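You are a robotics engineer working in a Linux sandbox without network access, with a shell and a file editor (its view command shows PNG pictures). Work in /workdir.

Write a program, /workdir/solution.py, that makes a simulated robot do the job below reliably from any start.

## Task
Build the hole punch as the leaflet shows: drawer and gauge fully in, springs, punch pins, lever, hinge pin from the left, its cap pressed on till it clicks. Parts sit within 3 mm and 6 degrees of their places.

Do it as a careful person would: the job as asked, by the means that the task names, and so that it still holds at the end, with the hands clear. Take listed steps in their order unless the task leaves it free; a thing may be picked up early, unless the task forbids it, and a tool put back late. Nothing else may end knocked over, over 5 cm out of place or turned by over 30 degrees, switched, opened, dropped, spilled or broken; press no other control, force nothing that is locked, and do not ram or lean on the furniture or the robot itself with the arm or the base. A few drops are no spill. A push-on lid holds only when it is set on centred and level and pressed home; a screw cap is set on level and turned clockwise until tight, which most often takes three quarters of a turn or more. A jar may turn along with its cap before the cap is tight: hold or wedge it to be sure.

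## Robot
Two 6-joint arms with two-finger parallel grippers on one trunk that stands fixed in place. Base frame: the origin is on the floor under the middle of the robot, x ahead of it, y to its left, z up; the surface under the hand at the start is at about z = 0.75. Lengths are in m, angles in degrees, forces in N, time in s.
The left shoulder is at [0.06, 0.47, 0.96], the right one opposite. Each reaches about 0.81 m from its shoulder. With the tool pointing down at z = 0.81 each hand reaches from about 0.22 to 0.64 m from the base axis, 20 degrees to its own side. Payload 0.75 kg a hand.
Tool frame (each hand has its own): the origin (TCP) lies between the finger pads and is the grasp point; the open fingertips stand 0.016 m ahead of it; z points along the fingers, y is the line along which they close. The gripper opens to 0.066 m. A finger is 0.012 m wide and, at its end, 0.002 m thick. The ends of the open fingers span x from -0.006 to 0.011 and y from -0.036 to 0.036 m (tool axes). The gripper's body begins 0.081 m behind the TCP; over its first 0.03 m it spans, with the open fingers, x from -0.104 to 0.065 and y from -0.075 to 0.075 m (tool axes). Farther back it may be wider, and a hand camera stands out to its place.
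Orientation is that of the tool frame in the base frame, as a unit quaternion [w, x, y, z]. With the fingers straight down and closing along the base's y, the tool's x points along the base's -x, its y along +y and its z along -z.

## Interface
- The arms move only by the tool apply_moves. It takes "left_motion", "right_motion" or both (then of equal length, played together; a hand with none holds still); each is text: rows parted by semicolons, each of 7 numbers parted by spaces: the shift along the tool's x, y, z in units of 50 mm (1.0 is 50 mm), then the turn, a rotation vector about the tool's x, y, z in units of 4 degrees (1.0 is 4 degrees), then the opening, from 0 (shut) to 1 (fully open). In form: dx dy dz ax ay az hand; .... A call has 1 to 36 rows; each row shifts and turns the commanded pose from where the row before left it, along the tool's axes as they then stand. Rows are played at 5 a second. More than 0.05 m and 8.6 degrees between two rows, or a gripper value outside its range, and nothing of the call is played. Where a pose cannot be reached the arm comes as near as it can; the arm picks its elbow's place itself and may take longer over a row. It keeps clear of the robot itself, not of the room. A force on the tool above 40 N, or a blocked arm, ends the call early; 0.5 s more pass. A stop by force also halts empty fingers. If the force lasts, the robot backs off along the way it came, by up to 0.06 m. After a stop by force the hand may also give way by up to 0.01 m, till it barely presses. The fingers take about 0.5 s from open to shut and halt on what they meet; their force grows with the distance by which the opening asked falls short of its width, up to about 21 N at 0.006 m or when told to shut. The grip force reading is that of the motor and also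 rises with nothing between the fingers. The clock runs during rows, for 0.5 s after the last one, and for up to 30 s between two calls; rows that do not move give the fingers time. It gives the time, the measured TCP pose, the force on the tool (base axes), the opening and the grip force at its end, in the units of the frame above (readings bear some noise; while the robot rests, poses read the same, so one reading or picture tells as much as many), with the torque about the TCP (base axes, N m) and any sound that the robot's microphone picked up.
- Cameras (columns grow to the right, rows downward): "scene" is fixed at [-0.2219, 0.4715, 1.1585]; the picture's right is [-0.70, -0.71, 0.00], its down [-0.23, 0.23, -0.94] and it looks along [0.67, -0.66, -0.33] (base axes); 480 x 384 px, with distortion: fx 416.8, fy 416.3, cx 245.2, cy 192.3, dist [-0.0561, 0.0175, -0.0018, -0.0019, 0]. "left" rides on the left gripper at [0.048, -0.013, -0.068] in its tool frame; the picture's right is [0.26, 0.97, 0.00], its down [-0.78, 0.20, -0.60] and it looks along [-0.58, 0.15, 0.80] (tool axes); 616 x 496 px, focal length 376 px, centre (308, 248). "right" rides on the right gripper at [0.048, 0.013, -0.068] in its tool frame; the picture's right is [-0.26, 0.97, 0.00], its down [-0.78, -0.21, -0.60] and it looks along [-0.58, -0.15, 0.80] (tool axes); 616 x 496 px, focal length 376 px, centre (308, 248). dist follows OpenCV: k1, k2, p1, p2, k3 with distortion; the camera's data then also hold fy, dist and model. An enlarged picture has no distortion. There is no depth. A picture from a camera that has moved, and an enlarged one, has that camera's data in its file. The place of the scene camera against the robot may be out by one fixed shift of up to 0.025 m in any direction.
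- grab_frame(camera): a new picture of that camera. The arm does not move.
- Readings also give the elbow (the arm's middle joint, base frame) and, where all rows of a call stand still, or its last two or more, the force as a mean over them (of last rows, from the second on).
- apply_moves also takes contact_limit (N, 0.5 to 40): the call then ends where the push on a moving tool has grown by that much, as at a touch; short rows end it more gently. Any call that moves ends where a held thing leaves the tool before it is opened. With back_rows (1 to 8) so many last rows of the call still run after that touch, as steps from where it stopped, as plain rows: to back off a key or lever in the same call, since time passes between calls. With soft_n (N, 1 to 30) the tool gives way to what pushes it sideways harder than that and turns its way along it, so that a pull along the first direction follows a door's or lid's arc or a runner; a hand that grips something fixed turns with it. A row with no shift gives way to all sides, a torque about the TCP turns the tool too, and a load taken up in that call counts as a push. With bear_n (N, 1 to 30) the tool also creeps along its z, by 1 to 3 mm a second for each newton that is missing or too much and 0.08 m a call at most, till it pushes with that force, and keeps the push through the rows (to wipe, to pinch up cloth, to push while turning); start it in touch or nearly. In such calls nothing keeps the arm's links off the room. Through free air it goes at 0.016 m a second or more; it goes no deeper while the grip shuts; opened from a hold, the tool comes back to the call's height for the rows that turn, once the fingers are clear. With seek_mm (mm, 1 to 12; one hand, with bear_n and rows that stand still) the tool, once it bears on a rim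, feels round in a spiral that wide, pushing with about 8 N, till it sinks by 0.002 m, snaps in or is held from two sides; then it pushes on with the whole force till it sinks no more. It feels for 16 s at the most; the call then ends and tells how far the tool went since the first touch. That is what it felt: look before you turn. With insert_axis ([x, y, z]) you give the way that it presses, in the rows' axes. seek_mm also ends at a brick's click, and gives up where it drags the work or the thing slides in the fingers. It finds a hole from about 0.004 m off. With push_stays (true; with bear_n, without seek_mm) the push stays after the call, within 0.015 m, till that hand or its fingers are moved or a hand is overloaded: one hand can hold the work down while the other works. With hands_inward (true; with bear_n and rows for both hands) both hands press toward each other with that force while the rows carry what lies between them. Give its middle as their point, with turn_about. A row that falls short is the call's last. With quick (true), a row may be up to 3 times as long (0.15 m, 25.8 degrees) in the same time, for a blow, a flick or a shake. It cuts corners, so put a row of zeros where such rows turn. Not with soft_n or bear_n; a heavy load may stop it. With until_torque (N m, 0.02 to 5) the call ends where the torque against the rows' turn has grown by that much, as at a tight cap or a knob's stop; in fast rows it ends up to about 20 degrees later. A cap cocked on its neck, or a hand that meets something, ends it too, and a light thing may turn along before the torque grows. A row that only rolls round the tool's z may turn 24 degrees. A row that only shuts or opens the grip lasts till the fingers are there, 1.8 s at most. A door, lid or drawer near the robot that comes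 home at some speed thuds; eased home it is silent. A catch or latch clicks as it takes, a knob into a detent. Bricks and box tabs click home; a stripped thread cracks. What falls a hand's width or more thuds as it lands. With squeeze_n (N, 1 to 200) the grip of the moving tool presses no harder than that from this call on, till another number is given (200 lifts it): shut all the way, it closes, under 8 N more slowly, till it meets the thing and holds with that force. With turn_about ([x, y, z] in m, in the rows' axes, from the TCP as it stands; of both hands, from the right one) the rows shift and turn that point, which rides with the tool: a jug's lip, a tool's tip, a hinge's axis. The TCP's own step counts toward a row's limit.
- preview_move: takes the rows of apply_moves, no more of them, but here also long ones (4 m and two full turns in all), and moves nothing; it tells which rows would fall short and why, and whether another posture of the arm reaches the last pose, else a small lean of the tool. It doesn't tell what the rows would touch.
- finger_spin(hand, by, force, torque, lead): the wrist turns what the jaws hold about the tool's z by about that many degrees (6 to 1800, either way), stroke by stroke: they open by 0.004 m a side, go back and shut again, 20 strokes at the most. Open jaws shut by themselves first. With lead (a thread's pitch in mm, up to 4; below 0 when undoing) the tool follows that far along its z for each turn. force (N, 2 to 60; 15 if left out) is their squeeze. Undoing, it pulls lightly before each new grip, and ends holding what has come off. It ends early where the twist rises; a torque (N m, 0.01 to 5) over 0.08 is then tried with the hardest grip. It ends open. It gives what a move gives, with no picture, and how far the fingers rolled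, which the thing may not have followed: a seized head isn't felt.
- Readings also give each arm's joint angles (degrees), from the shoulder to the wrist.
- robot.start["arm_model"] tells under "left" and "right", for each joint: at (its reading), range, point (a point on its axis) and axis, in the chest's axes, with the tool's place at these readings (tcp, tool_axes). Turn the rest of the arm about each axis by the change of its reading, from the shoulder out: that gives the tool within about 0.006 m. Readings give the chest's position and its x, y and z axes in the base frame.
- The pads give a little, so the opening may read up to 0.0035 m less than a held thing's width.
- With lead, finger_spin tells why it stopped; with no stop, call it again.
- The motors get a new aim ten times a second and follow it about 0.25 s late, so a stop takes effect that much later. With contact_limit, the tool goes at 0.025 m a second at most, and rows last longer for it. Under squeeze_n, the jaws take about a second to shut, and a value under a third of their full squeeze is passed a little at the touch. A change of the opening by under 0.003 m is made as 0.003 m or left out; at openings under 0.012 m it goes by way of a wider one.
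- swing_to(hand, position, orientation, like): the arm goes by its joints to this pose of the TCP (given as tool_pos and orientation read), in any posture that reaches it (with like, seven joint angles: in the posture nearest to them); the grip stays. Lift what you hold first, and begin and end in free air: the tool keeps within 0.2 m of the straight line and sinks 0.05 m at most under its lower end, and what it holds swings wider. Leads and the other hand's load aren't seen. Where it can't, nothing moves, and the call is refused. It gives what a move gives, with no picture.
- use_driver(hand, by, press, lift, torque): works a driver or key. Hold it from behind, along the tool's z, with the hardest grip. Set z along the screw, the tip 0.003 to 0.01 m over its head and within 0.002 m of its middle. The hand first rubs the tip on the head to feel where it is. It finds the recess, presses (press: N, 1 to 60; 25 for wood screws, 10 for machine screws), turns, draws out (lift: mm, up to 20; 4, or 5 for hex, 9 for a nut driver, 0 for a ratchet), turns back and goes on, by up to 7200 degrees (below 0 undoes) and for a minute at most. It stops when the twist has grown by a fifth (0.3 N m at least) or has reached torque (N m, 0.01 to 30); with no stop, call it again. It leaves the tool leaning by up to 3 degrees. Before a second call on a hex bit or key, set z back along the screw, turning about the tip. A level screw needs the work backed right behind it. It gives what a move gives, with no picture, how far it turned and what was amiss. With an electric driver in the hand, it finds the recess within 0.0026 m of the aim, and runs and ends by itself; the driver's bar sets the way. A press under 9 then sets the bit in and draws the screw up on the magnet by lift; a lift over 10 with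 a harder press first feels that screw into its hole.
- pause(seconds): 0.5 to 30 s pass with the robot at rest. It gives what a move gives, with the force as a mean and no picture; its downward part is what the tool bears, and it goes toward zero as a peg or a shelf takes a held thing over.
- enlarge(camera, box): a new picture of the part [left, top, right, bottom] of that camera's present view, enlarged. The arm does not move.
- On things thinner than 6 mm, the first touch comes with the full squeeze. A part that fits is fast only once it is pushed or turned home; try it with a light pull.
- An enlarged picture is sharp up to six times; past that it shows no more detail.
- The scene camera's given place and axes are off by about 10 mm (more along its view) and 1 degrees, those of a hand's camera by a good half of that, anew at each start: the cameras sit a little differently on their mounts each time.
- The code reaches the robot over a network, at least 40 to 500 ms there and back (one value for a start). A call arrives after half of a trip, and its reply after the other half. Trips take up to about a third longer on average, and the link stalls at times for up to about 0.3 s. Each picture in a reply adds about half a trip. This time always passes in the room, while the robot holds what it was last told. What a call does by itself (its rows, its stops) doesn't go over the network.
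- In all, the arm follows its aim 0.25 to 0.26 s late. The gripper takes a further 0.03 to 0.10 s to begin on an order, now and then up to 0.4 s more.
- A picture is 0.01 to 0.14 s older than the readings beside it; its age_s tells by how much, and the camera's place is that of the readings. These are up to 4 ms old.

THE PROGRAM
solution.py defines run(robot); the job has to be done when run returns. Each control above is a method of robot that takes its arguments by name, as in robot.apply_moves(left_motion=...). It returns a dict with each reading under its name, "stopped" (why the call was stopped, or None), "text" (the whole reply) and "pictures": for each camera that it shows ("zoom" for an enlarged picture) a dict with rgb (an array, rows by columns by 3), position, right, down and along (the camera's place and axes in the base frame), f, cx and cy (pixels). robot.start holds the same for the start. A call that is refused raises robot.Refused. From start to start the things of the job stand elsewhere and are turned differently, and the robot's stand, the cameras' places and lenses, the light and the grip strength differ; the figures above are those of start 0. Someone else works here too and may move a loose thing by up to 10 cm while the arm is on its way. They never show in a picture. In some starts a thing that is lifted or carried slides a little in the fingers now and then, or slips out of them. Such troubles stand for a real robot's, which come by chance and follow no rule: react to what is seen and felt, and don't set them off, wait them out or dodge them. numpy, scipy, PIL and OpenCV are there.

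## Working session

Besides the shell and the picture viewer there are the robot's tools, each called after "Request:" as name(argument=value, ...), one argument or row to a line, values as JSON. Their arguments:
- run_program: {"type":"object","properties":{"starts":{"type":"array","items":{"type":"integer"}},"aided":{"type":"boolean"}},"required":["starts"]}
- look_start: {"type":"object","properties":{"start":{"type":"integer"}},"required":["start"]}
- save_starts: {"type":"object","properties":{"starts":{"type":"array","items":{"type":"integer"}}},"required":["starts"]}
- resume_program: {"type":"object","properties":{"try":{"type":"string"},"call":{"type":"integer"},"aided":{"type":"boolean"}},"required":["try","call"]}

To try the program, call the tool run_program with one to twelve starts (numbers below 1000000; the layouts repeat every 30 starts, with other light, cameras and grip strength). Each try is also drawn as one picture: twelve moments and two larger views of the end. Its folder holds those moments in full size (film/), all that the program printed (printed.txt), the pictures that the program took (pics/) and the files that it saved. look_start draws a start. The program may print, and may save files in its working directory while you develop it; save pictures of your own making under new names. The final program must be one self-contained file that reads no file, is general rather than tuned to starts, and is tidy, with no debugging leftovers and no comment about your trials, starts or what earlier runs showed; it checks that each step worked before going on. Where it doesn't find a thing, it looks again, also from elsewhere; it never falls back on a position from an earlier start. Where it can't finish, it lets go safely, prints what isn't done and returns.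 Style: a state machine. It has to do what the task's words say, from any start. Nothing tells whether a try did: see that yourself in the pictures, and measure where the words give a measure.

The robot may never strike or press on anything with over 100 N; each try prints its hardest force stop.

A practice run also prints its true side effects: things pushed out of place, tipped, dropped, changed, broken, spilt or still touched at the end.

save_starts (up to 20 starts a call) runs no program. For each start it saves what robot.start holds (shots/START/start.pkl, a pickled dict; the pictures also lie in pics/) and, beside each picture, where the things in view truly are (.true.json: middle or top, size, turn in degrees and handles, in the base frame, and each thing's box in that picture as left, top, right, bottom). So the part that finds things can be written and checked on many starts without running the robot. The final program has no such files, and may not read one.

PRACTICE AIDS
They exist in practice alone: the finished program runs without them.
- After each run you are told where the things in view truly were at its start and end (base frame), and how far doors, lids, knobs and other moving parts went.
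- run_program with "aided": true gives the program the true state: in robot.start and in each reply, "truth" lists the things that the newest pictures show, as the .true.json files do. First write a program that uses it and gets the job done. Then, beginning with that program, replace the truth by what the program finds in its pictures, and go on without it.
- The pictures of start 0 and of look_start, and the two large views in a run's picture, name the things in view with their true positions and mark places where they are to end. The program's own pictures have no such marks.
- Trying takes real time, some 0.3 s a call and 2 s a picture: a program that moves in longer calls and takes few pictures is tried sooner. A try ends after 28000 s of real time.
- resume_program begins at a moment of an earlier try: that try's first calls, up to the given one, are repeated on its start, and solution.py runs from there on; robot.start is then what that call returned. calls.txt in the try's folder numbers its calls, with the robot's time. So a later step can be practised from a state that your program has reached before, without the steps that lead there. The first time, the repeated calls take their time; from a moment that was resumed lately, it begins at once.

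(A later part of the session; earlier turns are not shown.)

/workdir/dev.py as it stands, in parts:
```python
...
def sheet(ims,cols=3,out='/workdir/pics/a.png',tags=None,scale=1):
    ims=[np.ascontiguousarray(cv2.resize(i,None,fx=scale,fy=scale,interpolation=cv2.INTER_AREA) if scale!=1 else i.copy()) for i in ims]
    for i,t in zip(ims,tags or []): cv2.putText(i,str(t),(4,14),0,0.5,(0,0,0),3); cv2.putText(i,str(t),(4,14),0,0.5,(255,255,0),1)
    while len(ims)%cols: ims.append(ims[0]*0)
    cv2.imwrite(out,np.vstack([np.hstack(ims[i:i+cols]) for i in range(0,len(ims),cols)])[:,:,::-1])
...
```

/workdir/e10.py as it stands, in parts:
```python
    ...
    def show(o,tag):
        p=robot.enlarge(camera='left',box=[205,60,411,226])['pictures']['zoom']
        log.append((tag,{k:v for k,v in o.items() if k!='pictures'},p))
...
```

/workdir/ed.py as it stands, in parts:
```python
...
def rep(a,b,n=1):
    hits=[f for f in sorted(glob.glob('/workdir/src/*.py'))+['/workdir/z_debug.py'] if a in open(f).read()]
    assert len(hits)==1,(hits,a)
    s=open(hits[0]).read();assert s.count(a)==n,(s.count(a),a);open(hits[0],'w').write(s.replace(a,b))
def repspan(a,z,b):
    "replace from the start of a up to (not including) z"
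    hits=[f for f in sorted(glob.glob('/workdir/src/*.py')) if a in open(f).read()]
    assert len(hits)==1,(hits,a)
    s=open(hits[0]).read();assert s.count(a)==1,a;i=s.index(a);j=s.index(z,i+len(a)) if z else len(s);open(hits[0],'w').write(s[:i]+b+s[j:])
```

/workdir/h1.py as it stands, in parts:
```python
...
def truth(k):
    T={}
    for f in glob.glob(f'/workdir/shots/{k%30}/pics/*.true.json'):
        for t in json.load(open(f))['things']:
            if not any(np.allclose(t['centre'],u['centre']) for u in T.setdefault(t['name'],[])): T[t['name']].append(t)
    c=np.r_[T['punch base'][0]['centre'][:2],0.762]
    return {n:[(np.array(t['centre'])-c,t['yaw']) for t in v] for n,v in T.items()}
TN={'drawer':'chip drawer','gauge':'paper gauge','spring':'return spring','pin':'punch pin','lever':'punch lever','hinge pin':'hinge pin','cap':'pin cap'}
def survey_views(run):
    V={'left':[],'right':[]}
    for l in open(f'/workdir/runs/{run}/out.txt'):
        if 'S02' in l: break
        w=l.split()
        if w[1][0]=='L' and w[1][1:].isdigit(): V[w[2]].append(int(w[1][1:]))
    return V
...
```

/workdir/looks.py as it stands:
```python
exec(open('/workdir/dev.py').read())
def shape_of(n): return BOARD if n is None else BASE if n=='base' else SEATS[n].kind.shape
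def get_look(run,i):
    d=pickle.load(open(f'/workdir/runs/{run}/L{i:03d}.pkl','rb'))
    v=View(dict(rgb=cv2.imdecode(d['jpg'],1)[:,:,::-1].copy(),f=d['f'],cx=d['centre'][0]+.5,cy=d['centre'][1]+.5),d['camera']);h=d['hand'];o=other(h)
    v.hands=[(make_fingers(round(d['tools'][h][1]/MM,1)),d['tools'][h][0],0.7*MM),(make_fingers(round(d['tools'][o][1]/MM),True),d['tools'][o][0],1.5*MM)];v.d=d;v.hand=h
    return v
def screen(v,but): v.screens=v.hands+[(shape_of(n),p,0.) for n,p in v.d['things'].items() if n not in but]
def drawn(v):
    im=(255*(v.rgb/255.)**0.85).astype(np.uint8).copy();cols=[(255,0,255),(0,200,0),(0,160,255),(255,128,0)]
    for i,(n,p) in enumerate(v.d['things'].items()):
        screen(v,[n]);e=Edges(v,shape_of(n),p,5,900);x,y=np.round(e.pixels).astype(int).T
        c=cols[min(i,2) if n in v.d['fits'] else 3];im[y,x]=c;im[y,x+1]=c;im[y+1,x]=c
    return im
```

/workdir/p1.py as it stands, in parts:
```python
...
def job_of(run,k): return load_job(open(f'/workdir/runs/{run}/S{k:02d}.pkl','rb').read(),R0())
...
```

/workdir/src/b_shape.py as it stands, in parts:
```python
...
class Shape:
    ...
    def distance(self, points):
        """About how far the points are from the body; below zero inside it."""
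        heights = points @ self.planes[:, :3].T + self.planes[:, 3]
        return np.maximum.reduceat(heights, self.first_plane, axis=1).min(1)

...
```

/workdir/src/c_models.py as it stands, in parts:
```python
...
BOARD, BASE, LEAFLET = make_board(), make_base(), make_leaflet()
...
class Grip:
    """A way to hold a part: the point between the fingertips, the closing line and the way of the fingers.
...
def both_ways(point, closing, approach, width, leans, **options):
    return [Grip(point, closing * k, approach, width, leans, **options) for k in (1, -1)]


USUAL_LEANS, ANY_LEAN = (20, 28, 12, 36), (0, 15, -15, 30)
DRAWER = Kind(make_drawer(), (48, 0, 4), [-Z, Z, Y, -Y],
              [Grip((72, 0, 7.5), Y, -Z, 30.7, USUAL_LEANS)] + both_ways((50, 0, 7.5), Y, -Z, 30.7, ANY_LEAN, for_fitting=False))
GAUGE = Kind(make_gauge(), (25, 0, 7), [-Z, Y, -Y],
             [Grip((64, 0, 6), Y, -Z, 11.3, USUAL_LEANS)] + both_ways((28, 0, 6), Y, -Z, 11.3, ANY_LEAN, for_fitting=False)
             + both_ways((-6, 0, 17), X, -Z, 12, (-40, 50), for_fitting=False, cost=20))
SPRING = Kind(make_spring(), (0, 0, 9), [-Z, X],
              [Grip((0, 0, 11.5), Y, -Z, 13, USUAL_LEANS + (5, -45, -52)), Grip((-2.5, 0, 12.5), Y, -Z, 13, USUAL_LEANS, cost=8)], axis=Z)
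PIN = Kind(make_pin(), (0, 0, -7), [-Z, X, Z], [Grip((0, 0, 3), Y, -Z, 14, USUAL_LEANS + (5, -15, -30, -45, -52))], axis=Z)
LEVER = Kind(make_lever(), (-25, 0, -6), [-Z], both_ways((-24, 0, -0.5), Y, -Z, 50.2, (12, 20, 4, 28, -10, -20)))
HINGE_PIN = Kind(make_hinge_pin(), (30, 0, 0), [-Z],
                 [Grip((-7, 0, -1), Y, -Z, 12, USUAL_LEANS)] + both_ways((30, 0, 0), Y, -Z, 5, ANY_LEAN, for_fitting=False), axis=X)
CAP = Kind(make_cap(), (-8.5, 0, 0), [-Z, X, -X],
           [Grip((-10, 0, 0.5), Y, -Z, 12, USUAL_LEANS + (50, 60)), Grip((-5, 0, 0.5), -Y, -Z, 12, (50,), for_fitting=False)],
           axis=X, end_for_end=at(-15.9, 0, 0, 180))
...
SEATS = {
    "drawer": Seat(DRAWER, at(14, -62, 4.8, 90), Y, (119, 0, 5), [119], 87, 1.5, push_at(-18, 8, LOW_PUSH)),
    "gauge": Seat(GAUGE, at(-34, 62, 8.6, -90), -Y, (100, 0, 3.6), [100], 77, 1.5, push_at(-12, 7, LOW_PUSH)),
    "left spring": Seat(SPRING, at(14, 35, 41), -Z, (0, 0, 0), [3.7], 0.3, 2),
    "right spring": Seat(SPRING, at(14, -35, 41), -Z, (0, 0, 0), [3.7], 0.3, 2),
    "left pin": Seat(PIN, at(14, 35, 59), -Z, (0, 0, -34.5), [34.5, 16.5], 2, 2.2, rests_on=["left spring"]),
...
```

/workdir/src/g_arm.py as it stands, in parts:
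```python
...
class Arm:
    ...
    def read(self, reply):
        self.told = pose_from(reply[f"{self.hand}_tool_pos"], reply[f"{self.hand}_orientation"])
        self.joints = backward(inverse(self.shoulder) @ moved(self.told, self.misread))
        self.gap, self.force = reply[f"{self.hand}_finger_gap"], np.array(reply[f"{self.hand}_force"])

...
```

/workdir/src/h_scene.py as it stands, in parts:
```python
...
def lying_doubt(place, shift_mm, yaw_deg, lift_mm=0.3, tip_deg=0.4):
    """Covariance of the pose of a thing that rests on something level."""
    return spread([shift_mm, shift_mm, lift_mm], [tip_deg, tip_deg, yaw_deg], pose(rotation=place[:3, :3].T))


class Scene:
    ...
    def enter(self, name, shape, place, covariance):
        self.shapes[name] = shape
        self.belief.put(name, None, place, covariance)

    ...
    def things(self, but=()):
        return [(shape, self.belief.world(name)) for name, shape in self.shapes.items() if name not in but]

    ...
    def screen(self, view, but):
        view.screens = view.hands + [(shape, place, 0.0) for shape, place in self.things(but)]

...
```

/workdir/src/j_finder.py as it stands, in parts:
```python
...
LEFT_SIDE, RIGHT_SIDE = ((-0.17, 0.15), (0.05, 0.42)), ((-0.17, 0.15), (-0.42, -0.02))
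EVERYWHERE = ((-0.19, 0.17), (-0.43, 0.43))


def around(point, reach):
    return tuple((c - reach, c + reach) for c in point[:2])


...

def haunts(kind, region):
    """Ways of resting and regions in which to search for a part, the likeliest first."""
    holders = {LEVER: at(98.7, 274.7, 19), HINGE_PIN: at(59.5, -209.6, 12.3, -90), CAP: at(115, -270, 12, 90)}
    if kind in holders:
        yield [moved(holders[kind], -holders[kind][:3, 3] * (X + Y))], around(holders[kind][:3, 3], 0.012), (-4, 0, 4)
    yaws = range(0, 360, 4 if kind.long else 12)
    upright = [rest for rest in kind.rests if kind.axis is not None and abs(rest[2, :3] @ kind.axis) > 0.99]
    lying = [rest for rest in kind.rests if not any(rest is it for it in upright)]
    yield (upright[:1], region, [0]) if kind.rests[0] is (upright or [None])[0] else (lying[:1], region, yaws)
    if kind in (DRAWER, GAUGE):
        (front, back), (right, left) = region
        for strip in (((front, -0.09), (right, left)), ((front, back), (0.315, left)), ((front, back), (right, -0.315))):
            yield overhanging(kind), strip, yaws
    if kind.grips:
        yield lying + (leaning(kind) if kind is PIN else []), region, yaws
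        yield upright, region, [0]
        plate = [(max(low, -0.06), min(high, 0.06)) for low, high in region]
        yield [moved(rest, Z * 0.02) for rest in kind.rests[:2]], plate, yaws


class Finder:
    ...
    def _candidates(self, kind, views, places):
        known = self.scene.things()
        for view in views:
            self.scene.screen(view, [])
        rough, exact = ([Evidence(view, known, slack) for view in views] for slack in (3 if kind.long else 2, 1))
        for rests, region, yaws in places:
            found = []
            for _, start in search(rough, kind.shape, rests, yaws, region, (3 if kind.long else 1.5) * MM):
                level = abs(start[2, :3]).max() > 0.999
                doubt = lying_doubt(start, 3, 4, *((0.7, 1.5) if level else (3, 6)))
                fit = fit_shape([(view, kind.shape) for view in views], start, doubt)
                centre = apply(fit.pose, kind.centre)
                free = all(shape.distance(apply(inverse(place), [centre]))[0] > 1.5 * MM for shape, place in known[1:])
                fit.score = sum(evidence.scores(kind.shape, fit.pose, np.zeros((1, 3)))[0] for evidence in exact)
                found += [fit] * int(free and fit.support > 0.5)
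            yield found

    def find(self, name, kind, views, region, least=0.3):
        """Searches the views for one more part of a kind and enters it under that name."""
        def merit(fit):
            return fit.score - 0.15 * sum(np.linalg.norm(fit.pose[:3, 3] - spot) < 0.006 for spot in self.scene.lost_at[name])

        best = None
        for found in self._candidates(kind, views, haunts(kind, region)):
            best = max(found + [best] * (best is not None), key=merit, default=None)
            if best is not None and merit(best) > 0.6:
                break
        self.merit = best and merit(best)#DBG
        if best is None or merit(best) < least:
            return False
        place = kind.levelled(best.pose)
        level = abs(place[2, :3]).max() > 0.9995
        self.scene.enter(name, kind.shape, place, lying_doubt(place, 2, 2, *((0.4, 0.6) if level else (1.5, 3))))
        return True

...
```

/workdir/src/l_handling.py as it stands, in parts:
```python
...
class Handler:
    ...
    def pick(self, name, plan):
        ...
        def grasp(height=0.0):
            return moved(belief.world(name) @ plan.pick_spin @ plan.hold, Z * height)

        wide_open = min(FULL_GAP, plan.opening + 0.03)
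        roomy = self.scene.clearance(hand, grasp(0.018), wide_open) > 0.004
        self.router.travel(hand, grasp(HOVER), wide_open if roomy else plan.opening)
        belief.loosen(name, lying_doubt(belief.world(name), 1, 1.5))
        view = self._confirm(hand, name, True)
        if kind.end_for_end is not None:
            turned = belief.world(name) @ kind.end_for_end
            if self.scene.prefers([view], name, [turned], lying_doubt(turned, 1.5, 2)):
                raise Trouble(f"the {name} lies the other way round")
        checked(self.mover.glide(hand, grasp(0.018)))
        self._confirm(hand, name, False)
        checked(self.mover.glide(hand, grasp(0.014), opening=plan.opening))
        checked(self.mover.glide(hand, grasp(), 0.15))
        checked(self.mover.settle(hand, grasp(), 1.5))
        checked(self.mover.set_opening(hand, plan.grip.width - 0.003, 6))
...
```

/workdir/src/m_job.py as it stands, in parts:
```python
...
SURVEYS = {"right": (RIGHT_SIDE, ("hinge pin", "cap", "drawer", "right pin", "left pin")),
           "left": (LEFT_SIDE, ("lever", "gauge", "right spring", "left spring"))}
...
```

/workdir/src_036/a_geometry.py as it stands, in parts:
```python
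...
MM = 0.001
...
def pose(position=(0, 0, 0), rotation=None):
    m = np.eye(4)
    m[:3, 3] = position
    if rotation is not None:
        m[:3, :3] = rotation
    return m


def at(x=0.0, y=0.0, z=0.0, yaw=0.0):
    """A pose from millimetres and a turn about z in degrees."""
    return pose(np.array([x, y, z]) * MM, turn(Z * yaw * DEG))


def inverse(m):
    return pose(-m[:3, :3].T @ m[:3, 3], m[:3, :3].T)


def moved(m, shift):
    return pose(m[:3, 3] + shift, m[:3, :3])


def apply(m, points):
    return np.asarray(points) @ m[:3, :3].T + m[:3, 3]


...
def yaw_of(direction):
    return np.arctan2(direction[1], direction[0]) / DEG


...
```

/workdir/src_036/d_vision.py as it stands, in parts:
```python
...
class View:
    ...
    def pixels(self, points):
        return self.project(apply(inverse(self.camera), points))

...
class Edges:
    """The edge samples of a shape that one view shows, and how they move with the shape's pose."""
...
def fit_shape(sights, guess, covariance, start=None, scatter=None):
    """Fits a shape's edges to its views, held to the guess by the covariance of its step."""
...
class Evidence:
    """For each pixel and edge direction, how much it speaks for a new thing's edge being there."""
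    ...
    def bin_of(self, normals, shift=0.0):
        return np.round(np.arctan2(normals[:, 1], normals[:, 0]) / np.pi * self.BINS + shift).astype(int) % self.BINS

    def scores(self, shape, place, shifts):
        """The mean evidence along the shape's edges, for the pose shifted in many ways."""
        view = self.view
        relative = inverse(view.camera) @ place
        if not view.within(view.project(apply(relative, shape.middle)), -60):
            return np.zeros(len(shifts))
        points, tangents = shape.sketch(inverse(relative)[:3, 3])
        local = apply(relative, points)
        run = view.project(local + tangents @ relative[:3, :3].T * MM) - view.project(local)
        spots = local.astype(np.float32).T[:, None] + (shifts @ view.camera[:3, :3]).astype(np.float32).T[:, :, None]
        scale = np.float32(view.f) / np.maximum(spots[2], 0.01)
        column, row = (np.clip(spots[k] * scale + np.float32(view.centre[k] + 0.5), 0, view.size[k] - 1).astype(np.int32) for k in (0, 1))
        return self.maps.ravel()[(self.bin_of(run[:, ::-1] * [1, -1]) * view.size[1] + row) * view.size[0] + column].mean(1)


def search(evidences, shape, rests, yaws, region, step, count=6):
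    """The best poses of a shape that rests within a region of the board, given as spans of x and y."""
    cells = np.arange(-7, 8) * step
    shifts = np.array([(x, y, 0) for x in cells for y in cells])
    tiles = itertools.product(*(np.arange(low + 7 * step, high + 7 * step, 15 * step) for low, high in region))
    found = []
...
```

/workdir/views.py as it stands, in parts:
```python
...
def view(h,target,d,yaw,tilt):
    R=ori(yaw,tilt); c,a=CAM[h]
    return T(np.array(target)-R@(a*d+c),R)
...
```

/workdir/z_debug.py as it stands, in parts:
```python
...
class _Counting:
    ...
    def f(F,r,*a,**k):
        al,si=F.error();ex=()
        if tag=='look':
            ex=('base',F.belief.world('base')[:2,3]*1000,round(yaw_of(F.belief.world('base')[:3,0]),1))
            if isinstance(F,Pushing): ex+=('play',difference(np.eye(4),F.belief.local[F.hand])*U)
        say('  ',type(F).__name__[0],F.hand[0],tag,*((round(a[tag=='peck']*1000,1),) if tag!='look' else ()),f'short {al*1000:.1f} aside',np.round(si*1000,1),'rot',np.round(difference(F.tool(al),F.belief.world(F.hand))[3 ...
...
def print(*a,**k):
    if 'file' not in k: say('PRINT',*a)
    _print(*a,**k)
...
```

```bash
cd /workdir; cat > h2.py <<'E'
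exec(open('/workdir/h1.py').read().split("if __name__=='__main__':\n    names")[0])
ims=[];tags=[]
for run in sys.argv[2:]:
    J=job_of(run,2);S=J.scene;T=truth(int(run.split('start')[1]));V=survey_views(run);w=sys.argv[1];kind=SEATS['left '+w].kind
    for n in('left '+w,'right '+w): S.shapes.pop(n,None)
    views=[get_look(run,i) for i in V['right' if w=='pin' else 'left']];known=S.things()
    for v in views: S.screen(v,[])
    E=[Evidence(v,known,1) for v in views]
    for p,y in T[TN[w]]:
        st=moved(kind.rests[0],(p-kind.shape.middle)*(X+Y));f=fit_shape([(v,kind.shape) for v in views],st,lying_doubt(st,1.5,4,.7,1.5))
        sc=[e.scores(kind.shape,f.pose,np.zeros((1,3)))[0] for e in E];b=[]
        for e in E:
            ed=Edges(e.view,kind.shape,f.pose,2.,300);c,r=np.round(ed.pixels).astype(int).T
            b.append(e.maps[e.bin_of(ed.normals),r,c].sum()/(ed.count+10))
        print(run,(p*1000).round(),f'sup {f.support:.2f}/{f.count}',np.round(sc,2),f'{sum(sc):.2f}',np.round(b,2),f'{sum(b):.2f}')
        if sum(sc)<0.5 and len(ims)<48:
            for v in views[:6]+[views[0]]*(6-len(views[:6])):
                c=np.clip(v.pixels(p),40,v.size-41).astype(int);im=v.rgb[c[1]-40:c[1]+40,c[0]-40:c[0]+40];ims.append(cv2.resize(im,None,fx=2,fy=2,interpolation=cv2.INTER_CUBIC));tags.append(run[-7:])
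sheet(ims,6,tags=tags)
E
python3 h2.py pin 037_start{32,35,46,53,56,57} 038_start{36,38,39,41,48,52,65,87}
```

```text
Traceback (most recent call last):
  File "/workdir/h2.py", line 4, in <module>
    J=job_of(run,2);S=J.scene;T=truth(int(run.split('start')[1]));V=survey_views(run);w=sys.argv[1];kind=SEATS['left '+w].kind
                                ~~~~~^^^^^^^^^^^^^^^^^^^^^^^^^^^^
  File "<string>", line 9, in truth
KeyError: 'yaw'
```

View /workdir/pics/a.png

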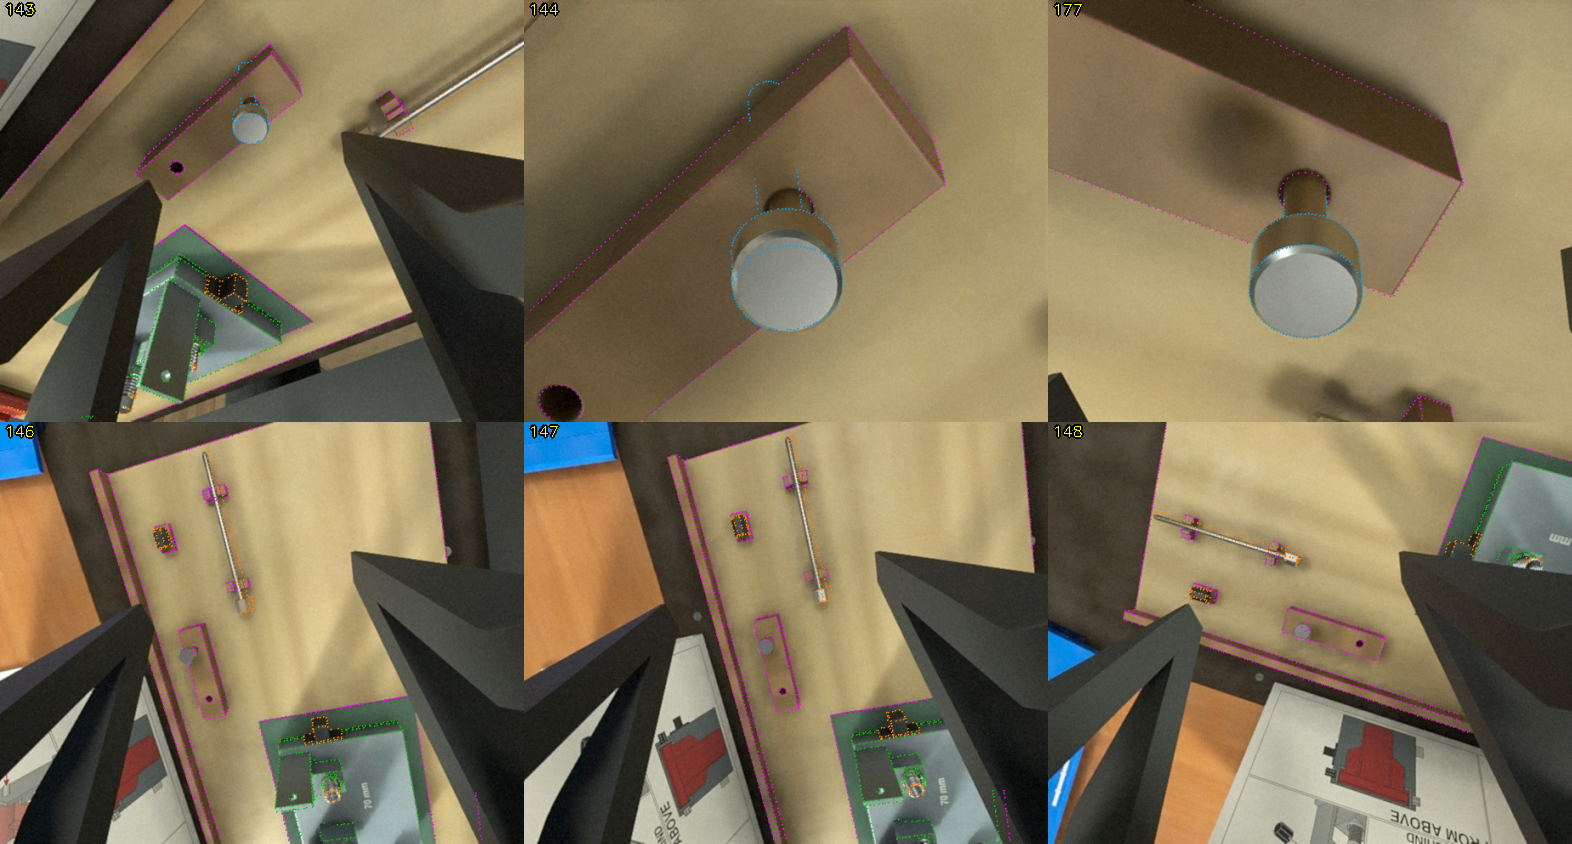

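```bash
cd /workdir; sed -i "s/t\['yaw'\]) for t in v/t.get('yaw')) for t in v/" h1.py; python3 h2.py pin 037_start{32,35,46,53,56,57} 038_start{36,38,39,41,48,52,65,87}
```

```text
037_start32 [ 137. -106.   21.] sup 0.76/51 [ 0.29 -0.05  0.    0.3 ] 0.55 [ 0.28 -0.02  0.    0.29] 0.55
037_start32 [  90. -140.   21.] sup 0.64/89 [0.13 0.25 0.06 0.2 ] 0.63 [0.19 0.23 0.22 0.17] 0.81
037_start35 [114. -72.  21.] sup 0.75/135 [ 0.23  0.27  0.43  0.    0.38 -0.03  0.39] 1.66 [0.21 0.3  0.44 0.   0.28 0.   0.43] 1.67
037_start35 [ 112. -175.   21.] sup 0.64/101 [0.   0.   0.04 0.06 0.04 0.   0.06] 0.21 [0.   0.08 0.19 0.17 0.21 0.   0.22] 0.87
037_start46 [102. -70.  21.] sup 0.74/100 [0.36 0.34 0.27 0.   0.36] 1.34 [0.45 0.37 0.3  0.   0.28] 1.40
037_start46 [ 112. -175.   21.] sup 0.68/67 [ 0.    0.    0.14  0.   -0.02] 0.12 [0.   0.13 0.28 0.   0.08] 0.49
037_start53 [125. -84.  21.] sup 0.67/92 [0.34 0.   0.   0.37 0.3 ] 1.01 [0.32 0.   0.   0.34 0.26] 0.92
037_start53 [  96. -160.   21.] sup 0.69/114 [0.18 0.3  0.09 0.26 0.07] 0.90 [0.18 0.29 0.25 0.24 0.14] 1.11
037_start56 [108. -33.  21.] sup 0.75/65 [0.47 0.   0.42 0.   0.  ] 0.89 [0.43 0.   0.35 0.   0.  ] 0.78
037_start56 [ 138. -160.   21.] sup 0.74/89 [ 0.13  0.27  0.25  0.   -0.01] 0.64 [0.19 0.27 0.26 0.   0.  ] 0.72
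037_start57 [125. -36.  21.] sup 0.92/40 [0.14 0.17 0.4  0.   0.  ] 0.72 [0.35 0.4  0.4  0.   0.  ] 1.15
037_start57 [ 112. -175.   21.] sup 0.75/64 [0.   0.03 0.04 0.   0.38] 0.45 [0.   0.12 0.19 0.   0.31] 0.63
038_start36 [126. -77.  21.] sup 0.81/57 [ 0.41  0.   -0.01  0.37  0.09] 0.86 [0.41 0.   0.   0.42 0.27] 1.10
038_start36 [  95. -116.   21.] sup 0.53/96 [ 0.22  0.   -0.03  0.29  0.12] 0.60 [ 0.24  0.   -0.08  0.33  0.2 ] 0.70
038_start38 [128. -69.  21.] sup 0.86/81 [0.18 0.2  0.   0.32 0.   0.31 0.  ] 1.02 [0.28 0.42 0.   0.34 0.   0.32 0.  ] 1.37
038_start38 [ 112. -175.   21.] sup 0.76/93 [ 0.    0.    0.05  0.08 -0.    0.14  0.  ] 0.27 [0.   0.13 0.16 0.18 0.   0.25 0.  ] 0.72
038_start39 [105. -65.  21.] sup 0.89/63 [0.21 0.45 0.   0.52 0.  ] 1.18 [0.43 0.51 0.   0.42 0.  ] 1.35
038_start39 [ 112. -175.   21.] sup 0.64/69 [ 0.    0.2  -0.04  0.07  0.13] 0.37 [0.   0.28 0.07 0.11 0.26] 0.72
038_start41 [ 86. -53.  21.] sup 0.89/67 [0.36 0.46 0.08 0.2  0.  ] 1.10 [0.47 0.47 0.06 0.22 0.  ] 1.22
038_start41 [ 141. -174.   21.] sup 0.56/78 [ 0.    0.27 -0.02  0.13 -0.07] 0.31 [ 0.    0.28  0.06  0.19 -0.14] 0.40
038_start48 [107. -70.  21.] sup 0.82/96 [0.32 0.38 0.39 0.   0.43] 1.52 [0.44 0.43 0.36 0.   0.44] 1.68
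038_start48 [  92. -168.   15.] sup 0.43/84 [ 0.   -0.11 -0.13 -0.13 -0.11] -0.48 [ 0.   -0.09 -0.13 -0.13 -0.13] -0.48
038_start52 [  87. -101.   21.] sup 0.80/137 [0.46 0.51 0.45 0.   0.21 0.   0.2 ] 1.81 [0.41 0.46 0.43 0.   0.16 0.   0.13] 1.59
038_start52 [ 112. -175.   21.] sup 0.75/117 [ 0.08  0.14 -0.06  0.    0.08  0.12  0.09] 0.44 [ 0.17  0.28 -0.06  0.    0.23  0.27  0.24] 1.13
038_start65 [114. -72.  21.] sup 0.70/96 [0.28 0.2  0.4  0.   0.38] 1.25 [0.31 0.28 0.32 0.   0.32] 1.23
038_start65 [ 112. -175.   21.] sup 0.61/70 [ 0.   -0.08  0.04  0.    0.1 ] 0.07 [0.   0.03 0.17 0.   0.17] 0.38
038_start87 [125. -36.  21.] sup 0.74/88 [0.06 0.1  0.2  0.   0.27 0.   0.39] 1.03 [0.14 0.34 0.3  0.   0.29 0.   0.3 ] 1.37
038_start87 [ 112. -175.   21.] sup 0.72/107 [0.   0.05 0.12 0.   0.03 0.07 0.  ] 0.26 [0.   0.17 0.19 0.   0.11 0.28 0.17] 0.93
```

```bash
cd /workdir; cp -r src src_038; cat > e14.py <<'E'
from ed import *
rep('''        return self.maps.ravel()[(self.bin_of(run[:, ::-1] * [1, -1]) * view.size[1] + row) * view.size[0] + column].mean(1)
''','''        return self.maps.ravel()[(self.bin_of(run[:, ::-1] * [1, -1]) * view.size[1] + row) * view.size[0] + column].mean(1)

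    def backing(self, shape, place):
        """The mean evidence along those edges of a shape that nothing hides; less where few of them show."""
        edges = Edges(self.view, shape, place, 2.0, 300)
        column, row = np.round(edges.pixels).astype(int).T
        return self.maps[self.bin_of(edges.normals), row, column].sum() / (edges.count + shape.radius / (2 * MM))
''')
rep('''[Grip((72, 0, 7.5), Y, -Z, 30.7, USUAL_LEANS)] + both_ways((50, 0, 7.5), Y, -Z, 30.7, ANY_LEAN, for_fitting=False))''',
    '''[Grip((72, 0, 7.5), Y, -Z, 30.7, USUAL_LEANS)] + both_ways((50, 0, 7.5), Y, -Z, 30.7, ANY_LEAN, for_fitting=False),
              end_for_end=at(118, 0, 0, 180))''')
rep('''(-40, 50), for_fitting=False, cost=20))''','''(-40, 50), for_fitting=False, cost=20), end_for_end=at(94, 0, 0, 180))''')
rep('''ANY_LEAN, for_fitting=False), axis=X)''','''ANY_LEAN, for_fitting=False),
                 axis=X, end_for_end=at(112.8, 0, 0, 180))''')
rep('''        if kind.end_for_end is not None:
            turned''','''        if kind is CAP:
            turned''')
repspan('''    holders = {LEVER''','''    yaws = range(0, 360, 4''','''    for holder in HOLDERS.get(kind, []):
        yield [moved(holder, -holder[:3, 3] * (X + Y))], around(holder[:3, 3], 0.012 if kind.long else 0.004), (-4, 0, 4)
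''')
rep('''EVERYWHERE = ((-0.19, 0.17), (-0.43, 0.43))
''','''EVERYWHERE = ((-0.19, 0.17), (-0.43, 0.43))
HOLDERS = {LEVER: [at(98.7, 274.7, 19)], HINGE_PIN: [at(59.5, -209.6, 12.3, -90)], CAP: [at(115, -270, 12, 90)],
           PIN: [at(112, -125, 34.5), at(112, -175, 34.5)], SPRING: [at(105, 125), at(105, 175)]}
''')
repspan('''            found = []
            for _, start in search(rough''','''            yield found''','''            starts = [start for _, start in search(rough, kind.shape, rests, yaws, region, (3 if kind.long else 1.5) * MM)]
            if kind.end_for_end is not None:
                starts += [start @ kind.end_for_end for start in starts[:3]]
            found = []
            for start in starts:
                doubt = lying_doubt(start, 3, 4, *((0.7, 1.5) if lies_level(kind, start) else (3, 6)))
                fit = fit_shape([(view, kind.shape) for view in views], start, doubt)
                centre = apply(fit.pose, kind.centre)
                free = all(shape.distance(apply(inverse(place), [centre]))[0] > 1.5 * MM for shape, place in known[1:])
                fit.score = sum(evidence.backing(kind.shape, fit.pose) for evidence in exact)
                found += [fit] * int(free and fit.support > 0.5)
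''')
rep('''def haunts(kind, region):''','''def lies_level(kind, place):
    """Whether a part stands square and wholly over the board."""
    corners = apply(place, kind.shape.corners)[:, :2]
    on_board = (corners > BOARD.corners.min(0)[:2]).all() and (corners < BOARD.corners.max(0)[:2]).all()
    return on_board and abs(place[2, :3]).max() > 0.999


def haunts(kind, region):''')
rep('''        level = abs(place[2, :3]).max() > 0.9995
        self.scene.enter(name, kind.shape, place, lying_doubt(place, 2, 2, *((0.4, 0.6) if level else (1.5, 3))))''',
'''        self.scene.enter(name, kind.shape, place, lying_doubt(place, 2, 2, *((0.4, 0.8) if lies_level(kind, place) else (1.5, 3))))''')
E
cat ed.py; python3 e14.py
cat > h3.py <<'E'
# all candidates: best true and best false merits
exec(open('/workdir/h1.py').read().split("if __name__=='__main__':\n    names")[0])
for run in sys.argv[2:]:
    T=truth(int(run.split('start')[1]));V=survey_views(run);out=[]
    for w in sys.argv[1].split(','):
        J=job_of(run,2);S=J.scene;ns=[n for n in SEATS if n==w or n in('left '+w,'right '+w)];kind=SEATS[ns[0]].kind
        for n in ns: S.shapes.pop(n,None)
        h=[h for h in SURVEYS if ns[0] in SURVEYS[h][1]][0];region=SURVEYS[h][0];views=[get_look(run,i) for i in V[h]];t=time.time()
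        H=list(haunts(kind,region));H=H[:len(HOLDERS.get(kind,[]))+1] if os.environ.get('Q') else H
        C=[]
        for k,found in enumerate(J.finder._candidates(kind,views,H)):
            for f in found:
                m=apply(f.pose,kind.shape.middle);E=[np.linalg.norm(m-p)*1000 for p,y in T[TN[w]]];j=int(np.argmin(E))
                C.append((f.score,k,j if E[j]<15 else -1,E[j],np.degrees(np.arccos(min(1,abs(f.pose[2,:3]).max()))),f.support,yaw_of(f.pose[:3,0])))
        C.sort(reverse=True);s=w+':'
        for j in list(range(len(ns)))+[-1]:
            c=[c for c in C if c[2]==j]
            s+=(' T' if j>=0 else ' F')+' '.join(f'{a[0]:.2f}(h{a[1]} e{a[3]:.0f} t{a[4]:.0f}'+(f' y{a[6]:.0f}' if kind.end_for_end is not None else '')+')' for a in ([c[0]]+[a for a in c if abs(a[4]-c[0][4])>8 or kind.end_for_end is not None and abs(abs(a[6]-c[0][6])-180)<30][:1] if c else []))
        out.append(s+f' {time.time()-t:.0f}s')
    print(run[4:],' | '.join(out),flush=True)
E
(Q=1 python3 h3.py "drawer,gauge,hinge pin,cap,lever" 037_start{32,35,46,53,56,57} 038_start36 > h3a.txt 2>&1 & Q=1 python3 h3.py "drawer,gauge,hinge pin,cap,lever" 038_start{38,39,41,48,52,65,87} > h3b.txt 2>&1; wait); cat h3a.txt h3b.txt
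```

```text
import glob
def rep(a,b,n=1):
    hits=[f for f in sorted(glob.glob('/workdir/src/*.py'))+['/workdir/z_debug.py'] if a in open(f).read()]
    assert len(hits)==1,(hits,a)
    s=open(hits[0]).read();assert s.count(a)==n,(s.count(a),a);open(hits[0],'w').write(s.replace(a,b))
def repspan(a,z,b):
    "replace from the start of a up to (not including) z"
    hits=[f for f in sorted(glob.glob('/workdir/src/*.py')) if a in open(f).read()]
    assert len(hits)==1,(hits,a)
    s=open(hits[0]).read();assert s.count(a)==1,a;i=s.index(a);j=s.index(z,i+len(a)) if z else len(s);open(hits[0],'w').write(s[:i]+b+s[j:])
start32 drawer: T1.15(h0 e2 t2 y119) 0.72(h0 e15 t1 y-60) F 12s | gauge: T1.98(h0 e1 t13 y-115) 1.43(h0 e13 t11 y65) F 9s | hinge pin: T0.66(h0 e4 t0 y90) 0.52(h0 e4 t0 y-90) F 11s | cap: T0.90(h0 e1 t0 y89) 0.78(h0 e1 t1 y-92) F 9s | lever: T1.69(h0 e1 t1) F 12s
start35 drawer: T2.35(h0 e2 t1 y39) F1.81(h0 e16 t1 y-141) 12s | gauge: T1.43(h0 e0 t1 y93) 0.92(h0 e11 t2 y-87) F 10s | hinge pin: T1.55(h1 e10 t1 y-90) 1.46(h1 e11 t2 y91) F 12s | cap: T1.11(h0 e0 t0 y92) 1.07(h0 e1 t0 y-89) F 10s | lever: T1.26(h0 e0 t1) F 12s
start46 drawer: T1.87(h0 e2 t2 y-135) 1.25(h0 e14 t1 y44) F 13s | gauge: T2.07(h0 e0 t0 y-90) 1.37(h0 e11 t2 y90) F 10s | hinge pin: T1.05(h0 e3 t2 y-89) 0.96(h1 e13 t1 y90) F0.98(h1 e20 t1 y90) 12s | cap: T1.33(h0 e1 t0 y93) 1.28(h0 e1 t0 y-89) F 9s | lever: T1.80(h0 e0 t1) F 12s
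start53 drawer: T2.14(h0 e1 t1 y73) 1.48(h0 e14 t1 y-108) F1.64(h0 e16 t1 y-108) 12s | gauge: T1.31(h0 e1 t0 y-90) 0.71(h0 e12 t1 y90) F0.64(h0 e38 t11 y-90) 10s | hinge pin: T0.89(h0 e1 t1 y-90) 0.79(h0 e2 t1 y91) F 11s | cap: T0.85(h0 e0 t0 y89) 0.75(h0 e1 t0 y-92) F 8s | lever: T1.37(h0 e1 t1) F 11s
start56 drawer: T2.35(h0 e1 t1 y100) F1.95(h0 e17 t1 y-80) 12s | gauge: T1.43(h0 e1 t1 y129) 0.87(h0 e15 t1 y-51) F0.62(h0 e29 t1 y-51) 10s | hinge pin: T0.93(h1 e7 t3 y91) 0.83(h1 e6 t0 y-90) F0.56(h1 e140 t5 y90) 14s | cap: T1.16(h0 e0 t0 y90) 1.15(h0 e1 t1 y-90) F-0.23(h1 e84 t0 y47) 10s | lever: T1.35(h0 e0 t1) F 12s
start57 drawer: T2.33(h0 e1 t1 y54) F1.80(h0 e18 t1 y-127) 12s | gauge: T2.03(h0 e1 t0 y119) 1.40(h0 e12 t1 y-61) F 10s | hinge pin: T1.05(h0 e2 t1 y-90) 1.03(h1 e6 t3 y92) F1.16(h1 e252 t1 y-90) 1.10(h1 e250 t7 y90) 12s | cap: T1.58(h0 e1 t0 y-92) 1.55(h0 e0 t0 y90) F0.41(h1 e69 t0 y-86) 9s | lever: T1.33(h0 e0 t1) F0.14(h1 e168 t3) 12s
start36 drawer: T1.82(h0 e2 t10 y-59) F1.59(h0 e19 t8 y121) 12s | gauge: T1.64(h0 e1 t0 y-90) 0.94(h0 e12 t0 y90) F 10s | hinge pin: T1.11(h0 e1 t1 y-89) 0.66(h0 e5 t0 y90) F 13s | cap: T0.67(h0 e0 t0 y91) 0.59(h0 e1 t0 y-90) F 9s | lever: T1.37(h0 e0 t0) F 11s
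start38 drawer: T3.08(h0 e1 t2 y-30) 2.59(h0 e14 t1 y149) F2.60(h0 e17 t1 y149) 1.51(h0 e29 t0 y-30) 14s | gauge: T1.83(h0 e0 t11 y-91) 1.17(h0 e13 t9 y89) F 10s | hinge pin: T1.19(h1 e4 t5 y92) 1.07(h1 e7 t2 y-91) F1.75(h1 e156 t3 y88) 1.41(h1 e170 t4 y-87) 13s | cap: T2.19(h0 e1 t1 y-90) 2.17(h0 e0 t1 y91) F 9s | lever: T1.18(h0 e1 t0) F 13s
start39 drawer: T2.27(h0 e2 t2 y-85) F1.97(h0 e17 t1 y95) 13s | gauge: T1.88(h0 e0 t0 y-90) 1.19(h0 e12 t0 y90) F 10s | hinge pin: T1.07(h1 e9 t2 y-90) 0.83(h1 e4 t5 y93) F0.81(h1 e206 t2 y90) 0.70(h1 e194 t3 y-93) 11s | cap: T1.17(h0 e0 t0 y91) 1.06(h0 e1 t0 y-90) F-0.42(h1 e64 t0 y52) 8s | lever: T1.43(h0 e0 t0) F 11s
start41 drawer: T2.02(h0 e2 t9 y129) F1.35(h0 e18 t7 y-51) 13s | gauge: T2.04(h0 e1 t1 y-70) 1.45(h0 e7 t1 y110) F 11s | hinge pin: T0.82(h0 e4 t0 y90) 0.73(h1 e8 t1 y-90) F1.13(h1 e211 t8 y89) 0.92(h1 e211 t7 y-90) 12s | cap: T1.18(h0 e1 t0 y92) 1.13(h0 e1 t0 y-88) F0.26(h1 e175 t6 y130) 0.12(h1 e175 t4 y-59) 9s | lever: T1.27(h0 e1 t0) F 12s
start48 drawer: T2.24(h0 e1 t1 y-101) F1.94(h0 e17 t1 y80) 13s | gauge: T1.26(h0 e1 t9 y-62) 0.92(h0 e15 t5 y119) F0.94(h0 e15 t6 y119) 10s | hinge pin: T0.84(h1 e7 t2 y91) 0.84(h1 e7 t1 y-89) F0.74(h1 e18 t3 y-89) 0.25(h1 e124 t1 y79) 12s | cap: T1.20(h0 e0 t0 y91) 1.03(h0 e1 t0 y-89) F0.27(h1 e84 t0 y-93) -0.01(h1 e82 t0 y87) 9s | lever: T1.39(h0 e0 t0) F 12s
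start52 drawer: T2.43(h0 e1 t0 y-78) 1.46(h0 e13 t1 y102) F1.63(h0 e15 t1 y102) 0.07(h0 e209 t12 y90) 14s | gauge: T2.03(h0 e0 t0 y-90) 1.36(h0 e13 t0 y90) F 10s | hinge pin: T1.37(h1 e9 t2 y-88) 1.26(h0 e4 t0 y90) F1.28(h1 e19 t6 y-96) 0.47(h1 e233 t8 y88) 13s | cap: T1.54(h0 e1 t1 y-89) 1.48(h0 e1 t1 y93) F 9s | lever: T1.82(h0 e1 t0) F 12s
start65 drawer: T1.54(h0 e2 t2 y39) 1.12(h0 e15 t0 y-141) F1.15(h0 e15 t1 y-140) 12s | gauge: T1.42(h0 e0 t1 y93) 0.78(h0 e12 t3 y-87) F 10s | hinge pin: T0.81(h0 e3 t0 y90) 0.74(h1 e7 t1 y-89) F 13s | cap: T1.03(h0 e1 t0 y-92) 1.01(h0 e1 t0 y88) F 8s | lever: T1.74(h0 e1 t1) F 13s
start87 drawer: T3.00(h0 e1 t1 y53) 1.48(h0 e2 t1 y-126) F2.37(h0 e18 t0 y-127) 13s | gauge: T2.05(h0 e1 t1 y119) 1.18(h0 e13 t0 y-61) F 9s | hinge pin: T1.40(h0 e2 t1 y-90) 1.34(h0 e3 t2 y91) F1.12(h1 e239 t4 y90) 12s | cap: T1.98(h0 e1 t1 y-91) 1.88(h0 e1 t1 y90) F-0.27(h1 e58 t0 y131) 9s | lever: T1.49(h0 e1 t1) F 11s
```

```bash
cd /workdir && ls && wc -l src/*.py && cat mk.sh
```

```text
an10.py
an11.py
an12.py
an13.py
an14.py
an15.py
an16.py
an2.py
an3.py
an4.py
an5.py
an6.py
an7.py
an8.py
an9.py
ba0.py
base.pkl
cams0.pkl
cams6.pkl
dev.py
e1.py
e10.py
e11.py
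e12.py
e13.py
e14.py
e2.py
e3.py
e4.py
e5.py
e6.py
e7.py
e8.py
e9.py
ed.py
f1.py
f10.py
f2.py
f3.py
f4.py
f5.py
f6.py
f7.py
f8.py
f9.py
fit1.pkl
fit2.pkl
fit3.pkl
fit4.pkl
g1.py
h1.py
h2.py
h3.py
h3a.txt
h3b.txt
lever.pkl
lib0.py
lib1.py
lint.py
looks.py
mk.sh
mont.py
o.sh
p1.py
p2.py
p3.py
p4.py
p4a.txt
p4a2.txt
p4b.txt
p5.py
p5a.txt
p6.py
p7.py
p8.py
p8a.txt
p8b.txt
p9.py
pics
pm.py
pm2.py
q1.py
r1.py
r2.py
r3.py
r4.py
r5.py
r6.py
refit.py
res.sh
runs
s1.py
s2.py
s3.py
shots
show.py
solution.py
src
src_036
src_038
src_old
start0
t1.py
t2.py
t_a.py
t_job.py
t_survey.py
tab.py
tab.txt
tab2.py
v1.py
v2.py
views.py
x1.py
x2.py
x3.py
x4.py
z_debug.py
   125 src/a_geometry.py
   156 src/b_shape.py
   225 src/c_models.py
   265 src/d_vision.py
    68 src/e_kinematics.py
    99 src/f_belief.py
   171 src/g_arm.py
   233 src/h_scene.py
   163 src/i_routes.py
   168 src/j_finder.py
   119 src/k_plans.py
   381 src/l_handling.py
   220 src/m_job.py
  2393 total
#!/bin/bash
cd /workdir; if [ -z "$1" ]; then cat src/[a-y]_*.py | grep -v "#DBG" > solution.py; else cat src/[a-y]_*.py "$@" > solution.py; fi; python3 -c "exec(open('/workdir/solution.py').read())"
```

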